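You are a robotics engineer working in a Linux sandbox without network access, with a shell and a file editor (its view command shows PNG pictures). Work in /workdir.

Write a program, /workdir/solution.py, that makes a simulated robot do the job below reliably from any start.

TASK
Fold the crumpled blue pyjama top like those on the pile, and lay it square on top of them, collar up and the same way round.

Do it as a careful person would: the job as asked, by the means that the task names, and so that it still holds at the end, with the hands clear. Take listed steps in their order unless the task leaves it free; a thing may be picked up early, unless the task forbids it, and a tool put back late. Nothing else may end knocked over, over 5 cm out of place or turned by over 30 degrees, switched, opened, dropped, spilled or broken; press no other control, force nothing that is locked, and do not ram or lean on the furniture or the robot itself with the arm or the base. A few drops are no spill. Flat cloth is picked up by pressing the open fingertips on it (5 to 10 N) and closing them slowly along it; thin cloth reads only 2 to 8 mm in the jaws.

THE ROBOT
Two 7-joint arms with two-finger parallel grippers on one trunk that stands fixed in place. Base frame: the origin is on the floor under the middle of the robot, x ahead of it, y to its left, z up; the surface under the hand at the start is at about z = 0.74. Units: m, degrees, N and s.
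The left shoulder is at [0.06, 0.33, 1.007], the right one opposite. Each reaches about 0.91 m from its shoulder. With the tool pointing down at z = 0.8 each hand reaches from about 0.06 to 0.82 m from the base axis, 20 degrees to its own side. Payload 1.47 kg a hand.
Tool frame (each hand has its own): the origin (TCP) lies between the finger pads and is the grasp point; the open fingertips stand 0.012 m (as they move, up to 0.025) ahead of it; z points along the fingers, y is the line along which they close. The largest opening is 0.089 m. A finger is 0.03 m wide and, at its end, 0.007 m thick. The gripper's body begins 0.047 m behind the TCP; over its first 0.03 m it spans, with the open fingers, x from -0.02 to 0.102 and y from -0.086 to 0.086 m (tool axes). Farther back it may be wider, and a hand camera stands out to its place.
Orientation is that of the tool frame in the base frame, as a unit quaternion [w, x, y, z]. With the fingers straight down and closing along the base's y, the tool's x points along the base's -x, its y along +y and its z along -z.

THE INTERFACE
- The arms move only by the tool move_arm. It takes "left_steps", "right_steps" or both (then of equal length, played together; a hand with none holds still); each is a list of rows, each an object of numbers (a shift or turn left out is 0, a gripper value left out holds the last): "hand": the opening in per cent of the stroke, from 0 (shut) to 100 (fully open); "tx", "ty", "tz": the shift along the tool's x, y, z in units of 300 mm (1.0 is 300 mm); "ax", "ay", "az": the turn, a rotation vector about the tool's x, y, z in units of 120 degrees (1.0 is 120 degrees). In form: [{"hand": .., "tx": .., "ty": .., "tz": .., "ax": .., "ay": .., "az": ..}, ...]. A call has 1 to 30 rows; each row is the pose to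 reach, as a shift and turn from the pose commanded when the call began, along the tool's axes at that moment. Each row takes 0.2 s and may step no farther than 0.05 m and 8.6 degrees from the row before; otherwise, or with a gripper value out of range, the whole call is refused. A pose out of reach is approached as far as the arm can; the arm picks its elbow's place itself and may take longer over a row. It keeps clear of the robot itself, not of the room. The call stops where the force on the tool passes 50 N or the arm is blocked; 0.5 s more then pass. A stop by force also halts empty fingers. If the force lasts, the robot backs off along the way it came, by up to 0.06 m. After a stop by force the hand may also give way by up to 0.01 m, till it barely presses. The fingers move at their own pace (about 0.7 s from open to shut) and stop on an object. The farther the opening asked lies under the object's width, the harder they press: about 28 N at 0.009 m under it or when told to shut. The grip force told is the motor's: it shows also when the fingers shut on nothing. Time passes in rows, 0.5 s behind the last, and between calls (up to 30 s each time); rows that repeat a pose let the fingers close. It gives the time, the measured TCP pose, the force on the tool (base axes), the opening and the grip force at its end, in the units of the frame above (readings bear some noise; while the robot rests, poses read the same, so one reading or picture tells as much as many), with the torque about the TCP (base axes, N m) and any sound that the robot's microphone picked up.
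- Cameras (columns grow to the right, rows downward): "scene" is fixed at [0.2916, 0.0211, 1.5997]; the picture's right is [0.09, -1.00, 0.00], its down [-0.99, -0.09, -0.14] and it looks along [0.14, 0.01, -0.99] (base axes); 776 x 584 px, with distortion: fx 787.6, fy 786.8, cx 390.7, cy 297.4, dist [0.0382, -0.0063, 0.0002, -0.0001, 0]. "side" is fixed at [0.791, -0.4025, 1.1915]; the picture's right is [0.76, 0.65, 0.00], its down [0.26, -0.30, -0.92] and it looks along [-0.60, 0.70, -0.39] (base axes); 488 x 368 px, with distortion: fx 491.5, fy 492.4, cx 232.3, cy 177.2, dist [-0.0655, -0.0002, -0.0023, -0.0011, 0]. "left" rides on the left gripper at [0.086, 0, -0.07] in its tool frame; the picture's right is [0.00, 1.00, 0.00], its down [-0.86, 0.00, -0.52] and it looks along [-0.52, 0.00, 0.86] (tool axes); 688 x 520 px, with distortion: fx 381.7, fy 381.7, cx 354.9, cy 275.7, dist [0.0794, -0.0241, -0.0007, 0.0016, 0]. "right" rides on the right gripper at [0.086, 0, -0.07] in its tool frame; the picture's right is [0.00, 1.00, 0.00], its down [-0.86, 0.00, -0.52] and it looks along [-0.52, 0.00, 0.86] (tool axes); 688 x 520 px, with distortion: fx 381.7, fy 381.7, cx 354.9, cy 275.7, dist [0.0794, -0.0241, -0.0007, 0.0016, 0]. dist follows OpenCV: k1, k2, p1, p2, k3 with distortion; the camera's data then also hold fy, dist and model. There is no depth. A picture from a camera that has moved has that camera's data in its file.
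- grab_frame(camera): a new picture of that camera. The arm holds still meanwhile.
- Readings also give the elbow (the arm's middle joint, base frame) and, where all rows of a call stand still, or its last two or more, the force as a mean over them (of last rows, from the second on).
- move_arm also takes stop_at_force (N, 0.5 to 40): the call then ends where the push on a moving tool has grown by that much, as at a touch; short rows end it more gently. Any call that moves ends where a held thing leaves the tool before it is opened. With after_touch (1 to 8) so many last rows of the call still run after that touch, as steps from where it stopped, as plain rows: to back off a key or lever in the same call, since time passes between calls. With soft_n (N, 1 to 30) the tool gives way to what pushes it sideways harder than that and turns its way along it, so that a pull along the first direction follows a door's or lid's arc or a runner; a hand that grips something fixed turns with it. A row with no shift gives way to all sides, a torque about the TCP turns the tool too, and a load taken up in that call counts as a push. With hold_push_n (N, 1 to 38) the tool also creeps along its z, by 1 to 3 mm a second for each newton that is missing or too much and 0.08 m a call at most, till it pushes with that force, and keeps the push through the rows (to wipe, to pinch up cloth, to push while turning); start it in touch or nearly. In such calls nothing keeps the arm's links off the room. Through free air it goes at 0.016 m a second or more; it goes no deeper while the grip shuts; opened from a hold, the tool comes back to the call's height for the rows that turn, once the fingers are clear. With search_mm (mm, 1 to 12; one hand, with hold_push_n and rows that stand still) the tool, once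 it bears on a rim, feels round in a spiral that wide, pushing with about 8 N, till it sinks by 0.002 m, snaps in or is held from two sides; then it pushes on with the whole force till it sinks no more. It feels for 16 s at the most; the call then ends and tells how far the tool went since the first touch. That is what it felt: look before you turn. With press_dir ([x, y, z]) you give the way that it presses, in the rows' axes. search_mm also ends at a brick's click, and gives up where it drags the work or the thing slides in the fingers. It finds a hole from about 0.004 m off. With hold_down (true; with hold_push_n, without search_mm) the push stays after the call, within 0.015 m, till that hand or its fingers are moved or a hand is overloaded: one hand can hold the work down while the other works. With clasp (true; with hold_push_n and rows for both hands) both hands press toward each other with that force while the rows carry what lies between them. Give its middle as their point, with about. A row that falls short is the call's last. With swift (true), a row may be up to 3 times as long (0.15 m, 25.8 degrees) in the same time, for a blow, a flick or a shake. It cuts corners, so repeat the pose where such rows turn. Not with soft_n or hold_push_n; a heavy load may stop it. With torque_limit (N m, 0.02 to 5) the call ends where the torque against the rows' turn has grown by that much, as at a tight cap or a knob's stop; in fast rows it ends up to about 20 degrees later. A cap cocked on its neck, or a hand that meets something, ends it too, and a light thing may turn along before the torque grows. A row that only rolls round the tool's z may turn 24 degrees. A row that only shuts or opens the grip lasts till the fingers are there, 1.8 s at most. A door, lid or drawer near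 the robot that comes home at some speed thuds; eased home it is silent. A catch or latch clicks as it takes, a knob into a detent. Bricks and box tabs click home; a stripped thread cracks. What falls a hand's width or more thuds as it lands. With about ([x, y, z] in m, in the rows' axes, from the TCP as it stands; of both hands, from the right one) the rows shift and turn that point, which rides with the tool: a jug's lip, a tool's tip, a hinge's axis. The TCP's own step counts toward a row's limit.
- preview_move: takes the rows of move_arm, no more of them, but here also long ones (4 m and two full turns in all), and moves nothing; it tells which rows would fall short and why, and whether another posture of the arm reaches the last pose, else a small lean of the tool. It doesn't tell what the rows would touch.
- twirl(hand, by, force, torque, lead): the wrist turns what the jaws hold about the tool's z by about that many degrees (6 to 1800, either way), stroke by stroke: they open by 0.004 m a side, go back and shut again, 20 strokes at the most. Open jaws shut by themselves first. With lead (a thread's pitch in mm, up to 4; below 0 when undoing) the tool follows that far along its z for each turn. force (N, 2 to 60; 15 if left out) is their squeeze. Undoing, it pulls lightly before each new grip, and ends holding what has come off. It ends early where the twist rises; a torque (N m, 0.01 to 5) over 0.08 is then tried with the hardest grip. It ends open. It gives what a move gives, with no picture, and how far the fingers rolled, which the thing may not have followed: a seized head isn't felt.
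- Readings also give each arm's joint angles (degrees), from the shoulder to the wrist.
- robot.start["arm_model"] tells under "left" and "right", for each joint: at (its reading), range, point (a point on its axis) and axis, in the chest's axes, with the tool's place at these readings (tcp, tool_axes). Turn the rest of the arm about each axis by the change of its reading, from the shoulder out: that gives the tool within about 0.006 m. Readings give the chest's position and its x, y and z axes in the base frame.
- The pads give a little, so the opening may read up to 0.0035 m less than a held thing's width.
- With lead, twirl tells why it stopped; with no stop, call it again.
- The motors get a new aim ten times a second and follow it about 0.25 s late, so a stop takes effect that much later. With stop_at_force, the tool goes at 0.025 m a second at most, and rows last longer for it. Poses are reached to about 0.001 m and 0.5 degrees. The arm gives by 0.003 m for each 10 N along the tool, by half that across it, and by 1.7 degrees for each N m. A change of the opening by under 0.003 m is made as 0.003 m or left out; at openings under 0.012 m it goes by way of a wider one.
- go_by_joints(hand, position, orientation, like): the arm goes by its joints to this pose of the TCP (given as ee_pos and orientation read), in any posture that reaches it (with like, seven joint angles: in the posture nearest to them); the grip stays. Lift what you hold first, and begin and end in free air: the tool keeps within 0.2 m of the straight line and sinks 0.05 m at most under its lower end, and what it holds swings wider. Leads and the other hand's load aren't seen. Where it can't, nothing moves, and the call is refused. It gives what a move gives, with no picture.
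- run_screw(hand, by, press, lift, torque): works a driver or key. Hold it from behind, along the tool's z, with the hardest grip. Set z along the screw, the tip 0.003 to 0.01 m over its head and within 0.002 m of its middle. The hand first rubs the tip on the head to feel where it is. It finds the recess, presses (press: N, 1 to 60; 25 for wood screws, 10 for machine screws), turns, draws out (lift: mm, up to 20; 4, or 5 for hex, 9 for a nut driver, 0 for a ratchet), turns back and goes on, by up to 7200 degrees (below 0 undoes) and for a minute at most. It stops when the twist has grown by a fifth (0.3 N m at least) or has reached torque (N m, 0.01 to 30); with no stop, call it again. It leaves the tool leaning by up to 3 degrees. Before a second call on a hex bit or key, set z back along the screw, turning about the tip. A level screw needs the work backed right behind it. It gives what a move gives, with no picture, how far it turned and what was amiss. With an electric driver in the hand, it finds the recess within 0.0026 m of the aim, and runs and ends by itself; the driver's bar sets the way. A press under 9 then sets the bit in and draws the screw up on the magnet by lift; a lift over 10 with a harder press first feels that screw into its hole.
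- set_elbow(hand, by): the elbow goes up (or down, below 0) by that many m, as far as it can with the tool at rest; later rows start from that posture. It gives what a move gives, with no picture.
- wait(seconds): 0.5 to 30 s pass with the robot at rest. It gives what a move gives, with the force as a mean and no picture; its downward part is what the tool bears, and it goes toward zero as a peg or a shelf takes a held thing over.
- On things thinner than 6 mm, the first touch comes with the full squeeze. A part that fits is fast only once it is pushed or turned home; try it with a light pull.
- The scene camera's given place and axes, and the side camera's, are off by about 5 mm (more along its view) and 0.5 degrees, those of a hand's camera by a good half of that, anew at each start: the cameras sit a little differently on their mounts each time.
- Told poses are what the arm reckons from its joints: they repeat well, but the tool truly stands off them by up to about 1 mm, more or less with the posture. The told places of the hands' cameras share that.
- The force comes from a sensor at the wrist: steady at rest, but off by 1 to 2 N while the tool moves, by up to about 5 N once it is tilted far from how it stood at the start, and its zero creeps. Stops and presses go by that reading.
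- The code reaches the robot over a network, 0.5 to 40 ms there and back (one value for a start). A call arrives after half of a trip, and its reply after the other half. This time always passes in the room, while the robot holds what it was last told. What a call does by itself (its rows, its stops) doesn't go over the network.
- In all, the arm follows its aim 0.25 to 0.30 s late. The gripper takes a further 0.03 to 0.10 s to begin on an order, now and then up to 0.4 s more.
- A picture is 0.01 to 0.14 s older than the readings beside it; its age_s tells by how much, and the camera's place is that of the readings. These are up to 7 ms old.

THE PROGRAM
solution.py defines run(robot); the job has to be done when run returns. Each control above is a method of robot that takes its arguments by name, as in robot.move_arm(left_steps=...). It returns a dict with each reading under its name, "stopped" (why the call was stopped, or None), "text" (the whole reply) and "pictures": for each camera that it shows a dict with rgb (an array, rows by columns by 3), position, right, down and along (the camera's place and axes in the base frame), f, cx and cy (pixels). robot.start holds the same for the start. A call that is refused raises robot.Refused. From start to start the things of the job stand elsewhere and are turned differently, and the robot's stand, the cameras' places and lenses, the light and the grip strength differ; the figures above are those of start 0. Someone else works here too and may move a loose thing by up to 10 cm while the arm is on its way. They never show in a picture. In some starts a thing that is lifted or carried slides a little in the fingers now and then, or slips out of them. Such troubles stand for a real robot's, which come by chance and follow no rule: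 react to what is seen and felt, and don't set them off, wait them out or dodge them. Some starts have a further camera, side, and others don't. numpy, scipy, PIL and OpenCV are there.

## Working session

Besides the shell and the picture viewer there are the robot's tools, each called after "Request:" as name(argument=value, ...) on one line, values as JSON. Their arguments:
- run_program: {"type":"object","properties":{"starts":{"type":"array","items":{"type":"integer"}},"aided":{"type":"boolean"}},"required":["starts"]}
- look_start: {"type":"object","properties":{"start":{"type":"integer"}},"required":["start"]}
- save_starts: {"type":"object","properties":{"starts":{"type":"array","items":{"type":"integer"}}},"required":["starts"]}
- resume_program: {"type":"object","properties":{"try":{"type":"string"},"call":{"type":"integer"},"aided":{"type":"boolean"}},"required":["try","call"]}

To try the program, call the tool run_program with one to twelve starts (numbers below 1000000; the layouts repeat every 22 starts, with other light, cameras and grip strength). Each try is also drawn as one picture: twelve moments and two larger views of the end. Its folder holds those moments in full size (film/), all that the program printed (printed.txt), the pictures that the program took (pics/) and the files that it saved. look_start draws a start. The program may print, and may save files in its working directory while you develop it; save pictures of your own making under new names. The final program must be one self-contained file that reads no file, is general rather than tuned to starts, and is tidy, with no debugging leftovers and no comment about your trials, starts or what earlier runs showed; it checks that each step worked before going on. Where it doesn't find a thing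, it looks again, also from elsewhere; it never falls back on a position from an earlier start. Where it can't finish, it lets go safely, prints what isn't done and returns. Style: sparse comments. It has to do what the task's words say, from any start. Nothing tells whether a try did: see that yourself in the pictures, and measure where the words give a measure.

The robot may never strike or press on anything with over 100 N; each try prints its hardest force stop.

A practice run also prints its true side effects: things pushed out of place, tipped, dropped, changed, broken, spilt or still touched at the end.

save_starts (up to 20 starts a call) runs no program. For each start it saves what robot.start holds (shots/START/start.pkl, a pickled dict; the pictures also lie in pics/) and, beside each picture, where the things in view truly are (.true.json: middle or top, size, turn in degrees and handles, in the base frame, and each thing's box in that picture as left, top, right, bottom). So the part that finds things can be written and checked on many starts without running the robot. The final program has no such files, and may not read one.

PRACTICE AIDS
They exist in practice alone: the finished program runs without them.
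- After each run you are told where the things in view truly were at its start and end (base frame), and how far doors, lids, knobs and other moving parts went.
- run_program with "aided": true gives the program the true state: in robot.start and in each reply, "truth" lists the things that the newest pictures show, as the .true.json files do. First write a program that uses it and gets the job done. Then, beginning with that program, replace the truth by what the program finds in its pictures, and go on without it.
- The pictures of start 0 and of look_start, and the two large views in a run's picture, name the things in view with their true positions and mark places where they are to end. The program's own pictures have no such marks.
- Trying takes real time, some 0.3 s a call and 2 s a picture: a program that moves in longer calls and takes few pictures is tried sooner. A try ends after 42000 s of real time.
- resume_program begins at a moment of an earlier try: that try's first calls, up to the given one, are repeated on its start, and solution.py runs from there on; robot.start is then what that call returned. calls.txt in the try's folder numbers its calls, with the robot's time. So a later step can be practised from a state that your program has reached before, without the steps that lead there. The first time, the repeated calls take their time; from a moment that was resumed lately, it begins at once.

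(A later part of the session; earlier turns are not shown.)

```bash
cd /workdir; ls; wc -l src/* dev/*; cp -rn src src_008; cat src/a_head* src/b_arms*
```

```text
build.sh
dev
mock
pics
runs
shots
solution.py
src
src_006
src_007
start0
view
    68 src/a_head.py
   276 src/b_arms.py
   219 src/c_sight.py
   135 src/d_shirt.py
   165 src/e_eyes.py
   316 src/f_hands.py
   335 src/g_job.py
    99 dev/base.py
     8 dev/brief.py
    17 dev/crop.py
    16 dev/data.py
   150 dev/debug.py
    18 dev/e1.py
    53 dev/e2.py
     6 dev/ids.py
    13 dev/ids0.py
    43 dev/kin.py
    15 dev/maps.py
   209 dev/mock.py
     3 dev/ms.py
   141 dev/prim.py
    15 dev/runmock.py
    12 dev/sheet.py
    10 dev/show.py
    25 dev/t_crease.py
    17 dev/t_fit.py
    23 dev/t_fit2.py
    23 dev/t_half.py
    26 dev/t_lay.py
    16 dev/t_motif.py
    26 dev/t_place.py
    13 dev/t_seg.py
    26 dev/tools.py
    24 dev/tr.py
    11 dev/v1.py
   114 dev/x1.py
    83 dev/x2.py
    18 dev/x3.py
  2787 total
"""Spread a crumpled top, fold it like those on the pile and lay it on them.

A hand pose is [x, y, z, yaw, lean_x, lean_y]: the place of the shut fingertips,
the heading of the camera's side, and the way the fingers lean (degrees).
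"""
import collections
import contextlib
import dataclasses
import itertools
import math

import cv2
import numpy as np
from scipy import ndimage, stats
from scipy.spatial.transform import Rotation

HANDS = ('left', 'right')
SIDE = {'left': 1, 'right': -1}
TIP = 0.025
STROKE = 0.089
TABLE_HEIGHT = 0.74


class Trouble(Exception):
    """A step failed; the job goes on from a new look."""


class GiveUp(Exception):
    """The job can't be finished."""


def unit(v):
    v = np.asarray(v, float)
    return v / np.maximum(np.linalg.norm(v, axis=-1, keepdims=True), 1e-9)


def length(v):
    return np.linalg.norm(v, axis=-1)


def across(v):
    return np.stack([-v[..., 1], v[..., 0]], -1)


def heading(v):
    return np.degrees(np.arctan2(v[..., 1], v[..., 0]))


def way(degrees):
    return np.stack([np.cos(np.radians(degrees)), np.sin(np.radians(degrees))], -1)


def dot(a, b):
    return (a * b).sum(-1)


def turned(points, degrees):
    u = way(degrees)
    return points[..., :1] * u + points[..., 1:] * across(u)


def excess(value, scale):
    return (np.maximum(value, 0) / scale) ** 2


def wrap(degrees, period=360):
    return (degrees + period / 2) % period - period / 2


# ---------------------------------------------------------------- arms

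UPPER_ARM, FOREARM, WRIST_OFFSET, HAND_LENGTH = 0.298, 0.351, 0.076, 0.272
HAND_BALLS = np.array([[0, 0, -0.025, 0.028], [0, 0.035, -0.09, 0.04], [0, -0.035, -0.09, 0.04],
                       [-0.01, 0, -0.135, 0.06], [0.095, 0, -0.11, 0.028], [0, 0, -0.2, 0.05],
                       [0, 0, -0.27, 0.058]])
ARM_RADII = np.r_[HAND_BALLS[:, 3], 0.072, 0.055, 0.055, 0.06, 0.072]
YAW_RANGE = 155


def tool_axes(poses):
    poses = np.atleast_2d(poses)
    lean = Rotation.from_rotvec(np.c_[poses[:, 5], -poses[:, 4], np.zeros(len(poses))], degrees=True)
    return (lean * Rotation.from_euler('z', poses[:, 3:4], degrees=True)).as_matrix() * [1, -1, -1]


def pose_of(tip, axes, about):
    """The pose with these tool axes whose yaw is nearest to `about`."""
    lean = unit(axes[:2, 2]) * math.degrees(math.acos(min(1.0, -axes[2, 2])))
    yaw = heading((tool_axes(np.r_[tip, 0, lean])[0].T @ axes)[:2, 0] * [1, -1])
    return np.r_[tip, about + wrap(yaw - about), lean]


def lean_axis(poses):
    angle = np.radians(length(poses[:, 4:]))[:, None]
    return np.c_[unit(poses[:, 4:]) * np.sin(angle), -np.cos(angle)]


def shifted(pose, xy=(0.0, 0.0), z=0.0):
    return pose + np.r_[xy, z, 0, 0, 0]


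def tip_retreat(gap):
    return 0.013 * (gap / STROKE) ** 2


def overhang(pose, gap):
    """How far the lowest corner of the fingers lies under the pose's point."""
    x, y, z = abs(tool_axes(pose)[0, 2])
    return max(0.008 * x, 0.0155 * x - 0.004 * z) + (gap / 2 + 0.007) * y - tip_retreat(gap) * z


class Arms:
    """Reach, clearance and motion of the two arms."""

    def __init__(self, robot):
        self.robot = robot
        self.state = dict(robot.start)
        self.shoulder = {'left': np.array([0.06, 0.33, 1.007]), 'right': np.array([0.06, -0.33, 1.007])}

    def bearing(self, hand, points):
        return heading(np.asarray(points)[..., :2] - self.shoulder[hand][:2])

    def pose(self, hand):
        w, x, y, z = self.state[hand + '_orientation']
        axes = Rotation.from_quat([x, y, z, w]).as_matrix()
        tip = np.array(self.state[hand + '_ee_pos']) + TIP * axes[:, 2]
        return pose_of(tip, axes, self.bearing(hand, tip) + SIDE[hand] * self.state[hand + '_joint angles'][6])

    def gap(self, hand):
        return self.state[hand + '_finger_gap']

    def force(self, hand):
        return np.array(self.state[hand + '_ft_force'])

    def limb(self, hand, poses):
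        """The places of wrist and elbow, with the elbow up."""
        axis, shoulder = lean_axis(poses), self.shoulder[hand]
        flange = poses[:, :3] - HAND_LENGTH * axis
        out = unit((flange - shoulder) * [1, 1, 0])
        wrist = flange - WRIST_OFFSET * unit(out - dot(out, axis)[:, None] * axis)
        span = np.clip(length(wrist - shoulder), 0.1, UPPER_ARM + FOREARM - 1e-3)[:, None]
        chord = unit(wrist - shoulder)
        along = (UPPER_ARM ** 2 - FOREARM ** 2 + span ** 2) / (2 * span)
        up = unit([0, 0, 1] - chord[:, 2:] * chord)
        return wrist, shoulder + along * chord + np.sqrt(np.maximum(UPPER_ARM ** 2 - along ** 2, 0)) * up

    def extension(self, hand, poses):
        """The wrist's distance from the shoulder, and a margin (degrees) from being cramped or bent straight."""
        wrist, elbow = self.limb(hand, poses)
        chord = wrist - self.shoulder[hand]
        slopes = [heading(np.c_[-v[:, 2], dot(v[:, :2], unit(chord[:, :2]))]) for v in (wrist - elbow, lean_axis(poses))]
        out = dot(chord[:, :2], way(self.bearing(hand, poses)))
        return length(chord), np.minimum(slopes[0] - slopes[1] - 18, (out - 0.15) * 200)

    def reaches(self, hand, poses):
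        poses = np.atleast_2d(poses)
        span, margin = self.extension(hand, poses)
        return (span < 0.638) & (margin > 0) & (abs(poses[:, 3] - self.bearing(hand, poses)) < YAW_RANGE)

    def strain(self, hand, points, z=None):
        """A rough cost of having the hand at the points; without a height, of pinching there."""
        radius = length(points - self.shoulder[hand][:2])
        most = 0.845 if z is None else np.interp(z, [0.74, 1.0, 1.2, 1.3], [0.86, 0.88, 0.84, 0.78])
        return (excess(radius - most + 0.16, 0.1) + excess(0.33 - radius, 0.05)
                + (z is None) * excess(radius - 0.785, 0.02) + 50 * ((radius > most) | (points[..., 0] < 0.21)))

    def pair_strain(self, left, right, z=None):
        """A rough cost of having both hands at the points, each beside the other's arm."""
        cost = self.strain('left', left, z) + self.strain('right', right, z)
        for hand, own, other in (('left', left, right), ('right', right, left)):
            arm, apart = unit(own - self.shoulder[hand][:2]), other - own
            beside = np.where(dot(apart, arm) > 0, length(apart), -SIDE[hand] * dot(apart, across(arm)))
            cost = cost + excess(np.minimum(0.25, length(apart)) - beside, 0.05)
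        return cost

    def leaned(self, hand, poses):
        """The poses, leaning outward or inward as far as the arm's reach needs."""
        poses = np.array(np.atleast_2d(poses), float)
        outward = way(self.bearing(hand, poses))
        for _ in range(70):
            span, margin = self.extension(hand, poses)
            lean = dot(poses[:, 4:], outward)
            far = (span > 0.63) & (lean < np.where(poses[:, 2] > 0.9, 70, 52))
            near = (margin < 6) & (span < 0.6) & (lean > -25)
            if not (far | near).any():
                break
            poses[:, 4:] += 1.5 * outward * (far * 1.0 - near)[:, None]
        return poses

    def balls(self, hand, poses):
        poses = np.atleast_2d(poses)
        wrist, elbow = self.limb(hand, poses)
        forearm = wrist[:, None] + np.linspace(0, 1, 5)[:, None] * (elbow - wrist)[:, None]
        tool = poses[:, None, :3] + np.einsum('nij,kj->nki', tool_axes(poses), HAND_BALLS[:, :3])
        return np.concatenate([tool, forearm], 1)

    def clearance(self, poses):
        """The least room between the arms; a hand without poses stays where it is."""
        a, b = (self.balls(h, poses[h] if h in poses else self.pose(h)) for h in HANDS)
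        return (length(a[:, :, None] - b[:, None]) - ARM_RADII[:, None] - ARM_RADII).min()

    def trace(self, keys, begin=None, step=0.045):
        """Poses, row by row, along the straight legs between the key poses."""
        keys = {h: np.vstack([begin[h] if begin else self.pose(h), k]) for h, k in keys.items()}
        count = min(len(k) for k in keys.values())
        ticks = np.linspace(0, count - 1, 16 * (count - 1) + 1)
        fine = {h: self.leaned(h, np.c_[[np.interp(ticks, range(count), c) for c in k.T]].T)
                for h, k in keys.items()}
        effort = np.zeros(len(ticks) - 1)
        for h, poses in fine.items():
            extra = poses - np.c_[[np.interp(ticks, range(count), c) for c in keys[h].T]].T
            poses -= extra[0] * np.maximum(0, 1 - ticks)[:, None]
            change = np.diff(poses, axis=0)
            turn = np.hypot(change[:, 3], length(change[:, 4:]))
            effort = np.maximum(effort, np.maximum(length(change[:, :3]) / step, turn / 7.5))
        spent = np.r_[0, np.cumsum(effort + 1e-6)]
        marks = np.concatenate([np.linspace(a, b, max(1, math.ceil(b - a - 0.05)) + 1)[1:]
                                for a, b in zip(spent[:-1:16], spent[16::16])])
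        return {h: np.c_[[np.interp(marks, spent, c) for c in poses.T]].T for h, poses in fine.items()}

    def feasible(self, rows, idle=None):
        return (all(self.reaches(h, poses).all() for h, poses in rows.items())
                and self.clearance({**(idle or {}), **rows}) > 0.012)

    def play(self, rows, gaps=None, **options):
        """Send poses row by row, with one opening or one for each row."""
        count = len(next(iter(rows.values())))
        for first in range(0, count, 30):
            steps = {}
            for hand, poses in rows.items():
                now = self.pose(hand)
                axes = tool_axes(now)[0]
                part = np.array(poses[first:first + 30])
                aims = tool_axes(part)
                shifts = (part[:, :3] - TIP * aims[:, :, 2] - now[:3] + TIP * axes[:, 2]) @ axes
                turns = Rotation.from_matrix(axes.T @ aims).as_rotvec(degrees=True)
                values, last = np.c_[shifts / 0.3, turns / 120], np.zeros(6)
                for row in values:
                    change = row - last
                    last += change / max(1, length(change[:3]) * 0.3 / 0.049, length(change[3:]) * 120 / 8.4)
                    row[:] = last
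                steps[hand + '_steps'] = [dict(zip(('tx', 'ty', 'tz', 'ax', 'ay', 'az'), row))
                                          for row in values.tolist()]
                if gaps is not None:
                    for row, gap in zip(steps[hand + '_steps'], np.broadcast_to(gaps, count)[first:]):
                        row['hand'] = min(100.0, 100 * float(gap) / STROKE)
            self.state = self.robot.move_arm(**steps, **options)
            if self.state['stopped'] and 'stop_at_force' not in options:
                raise Trouble(self.state['stopped'])

    def move(self, keys, gaps=None, step=0.045, **options):
        self.play(self.trace(keys, step=step), gaps, **options)

    def travel(self, goals, gaps=None):
        """Move through free air: together, else in turn, if need be by way of the parking places."""
        least = min(0.006, self.clearance({}) - 0.003)
        parked = {h: [self.parked(h)] for h in HANDS}
        middle = np.mean([keys[0][:2] for keys in goals.values()], 0)
        above = {h: [shifted(keys[0], z=0.12), *keys] for h, keys in goals.items()}
        apart = {h: [shifted(keys[0], 0.07 * unit(keys[0][:2] - middle), 0.05), *keys] for h, keys in goals.items()}
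        for ahead, goal in itertools.product(([], [parked], *([{h: parked[h]}] for h in HANDS)), (goals, above, apart)):
            for order in ([goal], *([{h: goal[h]} for h in hands] for hands in itertools.permutations(goal))):
                at, moves = {h: self.pose(h) for h in HANDS}, []
                for keys in ahead + order:
                    moves.append(self.trace(keys, at))
                    if self.clearance({**at, **moves[-1]}) <= least:
                        break
                    at.update({h: rows[-1] for h, rows in moves[-1].items()})
                else:
                    for rows in moves:
                        self.play(rows, gaps)
                    return
        raise Trouble('the arms are in each other\'s way')

    def parked(self, hand):
        return np.array([0.4, SIDE[hand] * 0.38, 1.15, 0, 10, 0])

    def unwind(self, hand, pose):
        """Go to the pose with the elbow up and the wrist far from its limits."""
        pose = self.leaned(hand, pose)[0]
        axes = tool_axes(pose)[0]
        x, y, z, w = Rotation.from_matrix(axes).as_quat().tolist()
        bearing = float(self.bearing(hand, pose))
        like = [-SIDE[hand] * bearing, -10, 0, 95, 0, 65, SIDE[hand] * float(pose[3] - bearing)]
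        try:
            self.state = self.robot.go_by_joints(hand=hand, position=(pose[:3] - TIP * axes[:, 2]).tolist(),
                                                 orientation=[w, x, y, z], like=like)
        except self.robot.Refused:
            self.travel({hand: [pose]})

    def elbow_astray(self, hand):
        return length(self.balls(hand, self.pose(hand))[0, -1] - self.state[hand + '_elbow']) > 0.09

    def raise_elbow(self, hand):
        if 35 < abs(self.state[hand + '_joint angles'][2]) < 145 or self.elbow_astray(hand):
            try:
                self.state = self.robot.set_elbow(hand=hand, by=0.15)
            except self.robot.Refused:
                pass

    def grip_choices(self, hand, spot, z, goal, turn=0.0):
        """Poses for a pinch at the spot with their costs, cheapest first; the hand goes on to the goal, turning."""
        bearing = self.bearing(hand, spot.point)
        yaws = heading(spot.closing) + 90 + np.arange(-450, 450, 15.0)
        yaw, pitch, roll = (g.ravel() for g in np.meshgrid(
            yaws[abs(yaws - bearing) < YAW_RANGE - 4], np.arange(-25, 41, 5.0), np.unique([0, spot.roll / 2, spot.roll])))
        jaws = across(way(yaw))
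        lean = way(yaw) * pitch[:, None] + jaws * (roll * (jaws @ spot.inward))[:, None]
        poses = np.c_[np.tile([*spot.point, z], (len(yaw), 1)), yaw, lean]
        twist = abs(yaw + turn - self.bearing(hand, goal))
        cost = (spot.care * (wrap(yaw - heading(spot.closing) - 90, 180) / 30) ** 2 + ((spot.roll - roll) / 20) ** 2
                + (pitch / 28) ** 2 + excess(abs(pitch) - 25, 6)
                + 0.3 * ((yaw - bearing) / 90) ** 2 + 0.3 * (twist / 90) ** 2 + excess(twist - YAW_RANGE + 8, 12))
        good = self.reaches(hand, poses) & self.reaches(hand, shifted(poses, z=0.05))
        order = np.argsort(cost[good])
        return poses[good][order], cost[good][order]

    def grips(self, choices, limit=6):
        """The cheapest unlike sets of pinch poses, with their costs, that keep the hands apart."""
        if not all(len(cost) for _, cost in choices.values()):
            return []
        if len(choices) == 1:
            (hand, (poses, cost)), = choices.items()
            ranked = ((c, {hand: p}) for p, c in zip(poses, cost))
        else:
            ranked = self.grip_pairs(*choices['left'], *choices['right'])
        found = []
        for cost, poses in ranked:
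            if all(max(abs(poses[h][3:] - other[h][3:]).max() for h in poses) > 19 for _, other in found):
                found.append((cost, poses))
                if len(found) == limit:
                    break
        return found

    def grip_pairs(self, left, left_cost, right, right_cost):
        a, b = self.balls('left', left[:160]), self.balls('right', right[:160])
        total = left_cost[:160, None] + right_cost[:160]
        order = np.argsort(total, axis=None)
        for batch in np.array_split(order, max(1, len(order) // 500)):
            i, j = np.unravel_index(batch, total.shape)
            room = (length(a[i][:, :, None] - b[j][:, None]) - ARM_RADII[:, None] - ARM_RADII).min((1, 2))
            for k in np.flatnonzero(room > 0.02):
                yield total[i[k], j[k]], {'left': left[i[k]], 'right': right[j[k]]}
```

```bash
cd /workdir; cat src/c_sight* src/d_shirt*
```

```text
# ---------------------------------------------------------------- pictures

CELL = 0.002
MAP_X, MAP_Y = np.arange(0.1, 1.15, CELL), np.arange(-1.1, 1.1, CELL)
HAND_CAMERA = np.array([0.086, 0.0, -0.07 - TIP])


def to_cells(points):
    """Base x, y -> column, row of the table map."""
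    return (np.asarray(points)[..., ::-1] - [MAP_Y[0], MAP_X[0]]) / CELL


def from_cells(cells):
    return (np.asarray(cells, float) * CELL + [MAP_Y[0], MAP_X[0]])[..., ::-1]


def sample(layer, points, order=1):
    cells = to_cells(points)
    return ndimage.map_coordinates(layer, [cells[..., 1], cells[..., 0]], order=order, mode='nearest')


def project(picture, points):
    offset = (points - picture['position']).astype(np.float32)
    depth = np.maximum(offset @ picture['along'].astype(np.float32), 1e-3)
    x, y = (offset @ picture[k].astype(np.float32) / depth for k in ('right', 'down'))
    k1, k2, p1, p2, k3 = map(float, picture.get('dist', np.zeros(5)))
    r2 = np.minimum(x * x + y * y, 2.0)
    gain = 1 + r2 * (k1 + r2 * (k2 + r2 * k3))
    u = picture['cx'] + picture['f'] * (x * gain + 2 * p1 * x * y + p2 * (r2 + 2 * x * x))
    v = picture['cy'] + picture.get('fy', picture['f']) * (y * gain + p1 * (r2 + 2 * y * y) + 2 * p2 * x * y)
    return u.astype(np.float32), v.astype(np.float32)


def unproject(picture, pixels, z):
    lens = np.array([[picture['f'], 0, picture['cx']], [0, picture.get('fy', picture['f']), picture['cy']], [0, 0, 1]])
    flat = cv2.undistortPoints(np.asarray(pixels, float).reshape(-1, 1, 2), lens,
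                               np.asarray(picture.get('dist', np.zeros(5)), float))[:, 0]
    rays = picture['along'] + flat[:, :1] * picture['right'] + flat[:, 1:] * picture['down']
    return (picture['position'] + rays * (z - picture['position'][2]) / rays[:, 2:])[:, :2]


def past_fingers(picture):
    """The pixels of a hand camera's picture that the open fingers leave free."""
    rows, columns = picture['rgb'].shape[:2]
    free = np.zeros((rows, columns), np.uint8)
    free[5:-3, 3:-3] = 1
    for side in (1, -1):
        edge = np.array([[0.32, 0.135], [0.255, 0.33], [0.34, 0.8], [1.2, 0.8], [0.52, 0.135]]) * [side, 1]
        cv2.fillPoly(free, [np.int32(edge * picture['f'] + [picture['cx'], picture['cy']])], 0)
    return free


def blueness(rgb):
    r, g, b = cv2.split(cv2.GaussianBlur(rgb.astype(np.float32), (0, 0), 0.8))
    return np.clip(0.5 + (b - 0.8 * r - 0.2 * g - 3) / (b + r + 14) * 4 - 0.1, 0, 1)


def greenness(rgb):
    r, g, b = cv2.split(cv2.GaussianBlur(rgb.astype(np.float32), (0, 0), 0.8))
    return np.clip(0.5 + (g - np.maximum(r, b) - 2) / (g + 14) * 6, 0, 1)


def warmth(rgb):
    r, g, b = cv2.split(cv2.GaussianBlur(rgb.astype(np.float32), (0, 0), 0.8))
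    return (np.minimum(r, 1.2 * g) - b) / (b + r + 14)


def plain(rgb):
    """One where the picture shows a warm, even surface."""
    soft = np.log(cv2.GaussianBlur(rgb.astype(np.float32), (0, 0), 1.5) + 12)
    slope = np.hypot(cv2.Sobel(soft, -1, 1, 0), cv2.Sobel(soft, -1, 0, 1)).max(2) / 8
    return ((slope < 0.011) & (soft[..., 0] > soft[..., 2])).astype(np.float32)


class Map:
    """Hand camera pictures laid on a level plane."""

    def __init__(self, pictures, z):
        self.pictures = pictures
        plane = np.stack([*np.meshgrid(MAP_X, MAP_Y, indexing='ij'), np.full((len(MAP_X), len(MAP_Y)), z)], -1)
        self.lookups, self.weights = [], []
        for picture in pictures:
            lookup = project(picture, plane)
            steep = (picture['position'][2] - z) / length(plane - picture['position'])
            self.lookups.append(lookup)
            self.weights.append(cv2.remap(past_fingers(picture), *lookup, cv2.INTER_NEAREST) * steep ** 12)
        self.seen = sum(self.weights) > 0

    def layers(self, measure):
        return [cv2.remap(measure(p['rgb']), *lookup, cv2.INTER_LINEAR)
                for p, lookup in zip(self.pictures, self.lookups)]

    def layer(self, measure):
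        return sum(w * part for w, part in zip(self.weights, self.layers(measure))) / (sum(self.weights) + 1e-12)


def grown(mask, by):
    """The mask widened by so many metres, or shrunk if below zero."""
    size = 2 * round(abs(by) / CELL) + 1
    disc = cv2.getStructuringElement(cv2.MORPH_ELLIPSE, (size, size))
    return (cv2.dilate if by > 0 else cv2.erode)(mask.astype(np.uint8), disc) > 0


def largest(mask):
    labels, count = ndimage.label(mask)
    return labels == 1 + np.argmax(np.bincount(labels.ravel())[1:]) if count else mask


def solid(mask):
    return ndimage.binary_fill_holes(largest(grown(grown(grown(mask, -0.002), 0.006), -0.004)))


def resample(loop, spacing):
    loop = np.vstack([loop, loop[:1]])
    run = np.r_[0, np.cumsum(length(np.diff(loop, axis=0)))]
    marks = np.arange(0, run[-1], spacing)
    return np.c_[np.interp(marks, run, loop[:, 0]), np.interp(marks, run, loop[:, 1])]


def signed_distance(mask):
    mask = mask.astype(np.uint8)
    outside, inside = (cv2.distanceTransform(m, cv2.DIST_L2, 5) for m in (1 - mask, mask))
    return np.where(mask, 0.5 - inside, outside - 0.5) * CELL


class Blob:
    """A silhouette on the map; cloth that hangs over the table's brink is not part of it."""

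    def __init__(self, mask, brink):
        self.mask, self.brink = mask, brink
        self.motif = None
        self.area = mask.sum() * CELL ** 2
        self.centre = from_cells(np.argwhere(mask).mean(0)[::-1])
        self.distance = signed_distance(mask)
        contour = max(cv2.findContours(mask.astype(np.uint8), cv2.RETR_EXTERNAL, cv2.CHAIN_APPROX_NONE)[0], key=len)
        smooth = ndimage.gaussian_filter1d(from_cells(contour[:, 0]), 1.0, axis=0, mode='wrap')
        self.outline = resample(smooth, 0.003)

    def with_motif(self, warm):
        """The silhouette with the light print of the top's front in it, if that shows."""
        inside = self.distance < -0.005
        light = warm > np.median(warm[inside]) + 0.13
        if (light & inside).sum() * CELL ** 2 < 6e-5:
            return self
        notch = grown(grown(self.mask, 0.04), -0.04) & grown(light & inside, 0.045)
        whole = Blob(self.mask | notch, self.brink)
        whole.motif = from_cells(np.median(np.argwhere(light & (whole.distance < -0.005)), 0)[::-1])
        return whole

    def tips(self, arm=9):
        """Convex corners of the outline as (point, inward direction, angle), sharpest first."""
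        before, after = (unit(np.roll(self.outline, k, 0) - self.outline) for k in (arm, -arm))
        inward = unit(before + after)
        angle = np.degrees(np.arccos(np.clip((before * after).sum(1), -1, 1)))
        angle[sample(self.distance, self.outline + 0.008 * inward) > 0] = 180
        sharpest = (angle == ndimage.minimum_filter1d(angle, 13, mode='wrap')) & (angle < 145)
        return sorted(((self.outline[i], inward[i], angle[i]) for i in np.flatnonzero(sharpest)), key=lambda t: t[2])

    def ends(self):
        """The two points of the outline that lie farthest apart."""
        apart = length(self.outline[:, None] - self.outline)
        return self.outline[list(np.unravel_index(np.argmax(apart), apart.shape))]

    def inward(self, point, reach=0.05):
        cloth = from_cells(np.argwhere(self.mask)[:, ::-1])
        return unit(cloth[length(cloth - point) < reach].mean(0) - point)

    def corner(self, guess, inward, within=0.045):
        """The outermost point of the outline near a guess."""
        away = length(self.outline - guess)
        near = away < max(within, away.min() + 0.015)
        return self.outline[near][np.argmin((self.outline[near] - guess) @ inward + 0.25 * away[near])]

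    def edge(self, origin, outward, span):
        """The straight line along the outline's side beyond a stretch through the origin: middle and normal."""
        along = across(outward)
        marks = np.linspace(-span / 2, span / 2, 25)
        rays = origin + marks[:, None, None] * along + np.arange(0, 0.35, 0.001)[:, None] * outward
        inside = sample(self.distance, rays) < 0
        reach = (inside * np.arange(inside.shape[1])).max(1) * 0.001
        slope, middle = stats.theilslopes(reach, marks, method='joint')[:2]
        return origin + middle * outward, unit(outward - slope * along)


class Box:
    """The rectangle of a folded top; its axis points to the collar."""

    def __init__(self, blob, axis):
        self.blob, self.centre = blob, blob.centre
        for _ in range(2):
            (left, left_way), (right, right_way) = (blob.edge(self.centre, s * across(axis), 0.12) for s in (1, -1))
            axis = unit(across(right_way - left_way))
            self.centre = (left + right) / 2
        self.axis, self.width = axis, (left - right) @ across(axis)
        along = (blob.outline - self.centre) @ axis
        foot = (blob.edge(self.centre, -axis, 0.12)[0] - self.centre) @ axis
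        self.length = along.max() - foot
        self.centre = self.centre + axis * (along.max() + foot) / 2
        self.fill = blob.area / (self.width * self.length)
        self.spill = (abs(self.own(blob.outline)) - [self.length / 2, self.width / 2]).max()

    def own(self, points):
        return turned(points - self.centre, -heading(self.axis))

    def place(self, along, aside=0.0):
        return self.centre + along * self.axis + aside * across(self.axis)

    def corners(self):
        return np.array([self.place(a * self.length, b * self.width) for a in (0.5, -0.5) for b in (0.5, -0.5)])


def collar_way(blob):
    """The way to a folded top's collar: the end of its long axis that has the emptier corners."""
    corners = cv2.boxPoints(cv2.minAreaRect(blob.outline.astype(np.float32)))
    axis = unit(max(np.diff(corners[:3], axis=0), key=length))
    empty = sample(blob.distance, corners) * np.sign((corners - blob.centre) @ axis)
    return axis * np.sign(empty.sum())


# ---------------------------------------------------------------- the top's pattern

HALF_PATTERN = np.array([[0, -0.208], [0.155, -0.208], [0.157, 0.046], [0.196, 0.038], [0.241, 0.113],
                         [0.19, 0.148], [0.14, 0.175], [0.05, 0.215], [0, 0.205]])
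PATTERN = np.vstack([HALF_PATTERN, HALF_PATTERN[-2:0:-1] * [-1, 1]])
PATTERN_RIM = resample(PATTERN, 0.025)
FINE_RIM = resample(PATTERN, 0.008)
HEM_LINE, COLLAR_LINE = HALF_PATTERN[:, 1].min(), HALF_PATTERN[:, 1].max()
MOTIF = np.array([0.0, 0.076])
CORNERS = {(name, side): (HALF_PATTERN[corner] * [side, 1], unit(np.multiply(inward, [side, 1])))
           for side in (1, -1) for name, corner, inward in (('hem', 1, (-1, 1)), ('cuff', 4, (-1, -0.15)))}
UNFOLDED = 1.0


def pattern_layer():
    mask = np.zeros((501, 501), np.uint8)
    cv2.fillPoly(mask, [np.int32(np.round((PATTERN / CELL + 250) * 16))], 1, shift=4)
    return signed_distance(mask)


PATTERN_DISTANCE = pattern_layer()


def pattern_distance(points):
    cells = points / CELL + 250
    return ndimage.map_coordinates(PATTERN_DISTANCE, [cells[..., 1], cells[..., 0]], order=1, mode='nearest')


def mirrored(points, normal, offset):
    return points - 2 * (dot(points, normal) - offset)[..., None] * normal


def folded(points, normal, offset):
    return points - 2 * np.maximum(dot(points, normal) - offset, 0)[..., None] * normal


def loss(errors):
    return np.log1p((errors / 0.008) ** 2).mean(-1)


def best_guess(misfits, guesses):
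    """Robust least squares from several guesses at once."""
    steps = np.array([0.002, 0.002, 0.6, 0.6, 0.002])
    for _ in range(20):
        errors = misfits(guesses)
        slopes = np.stack([misfits(guesses + s) - errors for s in np.diag(steps)], -1)
        weighted = (slopes / (1 + (errors[..., None] / 0.008) ** 2)).transpose(0, 2, 1)
        change = np.linalg.solve(weighted @ slopes + 1e-6 * np.eye(5), weighted @ errors[..., None])
        guesses = guesses - change[..., 0] * steps
    errors = misfits(guesses)
    best = np.argmin(loss(errors))
    return guesses[best], errors[best]


def rim_misfits(guesses, blob, rim):
    """For rows of x, y, turn, heading and offset of a crease: how far the rim lies outside the silhouette."""
    rim = guesses[:, None, :2] + turned(folded(rim, way(guesses[:, 3:4]), guesses[:, 4:5]), guesses[:, 2:3])
    hanging = np.maximum(blob.brink + 0.006 - rim[..., 0], 0)
    rim[..., 0] += hanging
    outside = sample(blob.distance, rim)
    free = np.where(guesses[:, 4:5] > UNFOLDED / 2, 0.09, 0.03)
    return np.where(hanging > 0, np.maximum(outside, 0), outside) + 0.25 * np.maximum(hanging - free, 0)


def misfits(guesses, blob, outline):
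    """How far the pattern lies outside the silhouette, and the outline off the pattern's."""
    normal, offset = way(guesses[:, 3:4]), guesses[:, 4:5]
    points = turned(outline - guesses[:, None, :2], -guesses[:, 2:3])
    layers = np.minimum(pattern_distance(points), pattern_distance(mirrored(points, normal, offset)))
    apart = np.maximum(layers, dot(points, normal) - offset)
    return np.c_[np.maximum(rim_misfits(guesses, blob, PATTERN_RIM), 0),
                 np.where(outline[:, 0] < blob.brink + 0.008, np.maximum(apart, 0), apart)]


class Fit:
    """The pattern, flat or folded once, laid over a silhouette."""

    def __init__(self, blob, guess, errors):
        self.blob, self.guess = blob, guess
        self.centre, self.turn, self.normal, self.offset = guess[:2], guess[2], way(guess[3]), guess[4]
        self.error, self.worst = loss(errors), abs(errors).max()

    @classmethod
    def search(cls, blob, guesses):
        outline, guesses = resample(blob.outline, 0.018), np.array(guesses, float)
        guesses = guesses[np.argsort(loss(misfits(guesses, blob, outline[::2])))[:40]]
        return cls(blob, *best_guess(lambda g: misfits(g, blob, outline), guesses))

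    @classmethod
    def flat(cls, blob):
        return cls.search(blob, [[*blob.centre, turn, 0, UNFOLDED] for turn in range(0, 360, 15)])

    @classmethod
    def creased(cls, blob):
        grid = np.stack(np.meshgrid(*[np.arange(-0.25, 0.25, 0.015)] * 2), -1).reshape(-1, 2)
        cloth = grid[pattern_distance(grid) < 0]
        guesses = []
        for crease, offset in itertools.product(range(-90, 270, 15), np.arange(0, 0.2, 0.03)):
            normal = way(crease)
            points = folded(cloth, normal, offset)
            twice = pattern_distance(mirrored(cloth, normal, offset)) < 0
            middle = np.average(points, 0, 1 / (1 + twice))
            guesses += [[*(blob.centre - turned(middle, turn)), turn, crease, offset] for turn in range(0, 360, 15)]
        return cls.search(blob, guesses)

    def followed(self, blob, crease, normal):
        """The flat fit, moved along with the part of the outline that a fold has left as it was."""
        outline = resample(self.blob.outline, 0.008)
        rim = self.own(outline[((outline - crease) @ normal < -0.025) & (outline[:, 0] > blob.brink + 0.008)])
        return Fit(blob, *best_guess(lambda g: rim_misfits(g, blob, rim), self.guess[None]))

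    def place(self, points):
        return self.centre + turned(folded(np.asarray(points, float), self.normal, self.offset), self.turn)

    def own(self, points):
        return turned(points - self.centre, -self.turn)

    def missing(self, points):
        return rim_misfits(self.guess[None], self.blob, np.atleast_2d(points))[0]

    def crease_distance(self, point):
        """How far the point lies in the part that is turned over."""
        return point @ self.normal - self.offset

    def doubled(self, point):
        return pattern_distance(mirrored(point, self.normal, self.offset)[None])[0] < 0.015

    def front_chance(self):
        """The chance that the part which isn't turned over lies front up."""
        shows = 1.0 if self.blob.motif is not None else 0.3 if self.doubled(MOTIF) else 0.0
        return 0.5 - (shows - 0.5) * np.clip(self.crease_distance(MOTIF) / 0.025, -1, 1)

    def agrees(self):
        return self.blob.motif is None or length(self.blob.motif - self.place(MOTIF)) < 0.06
```

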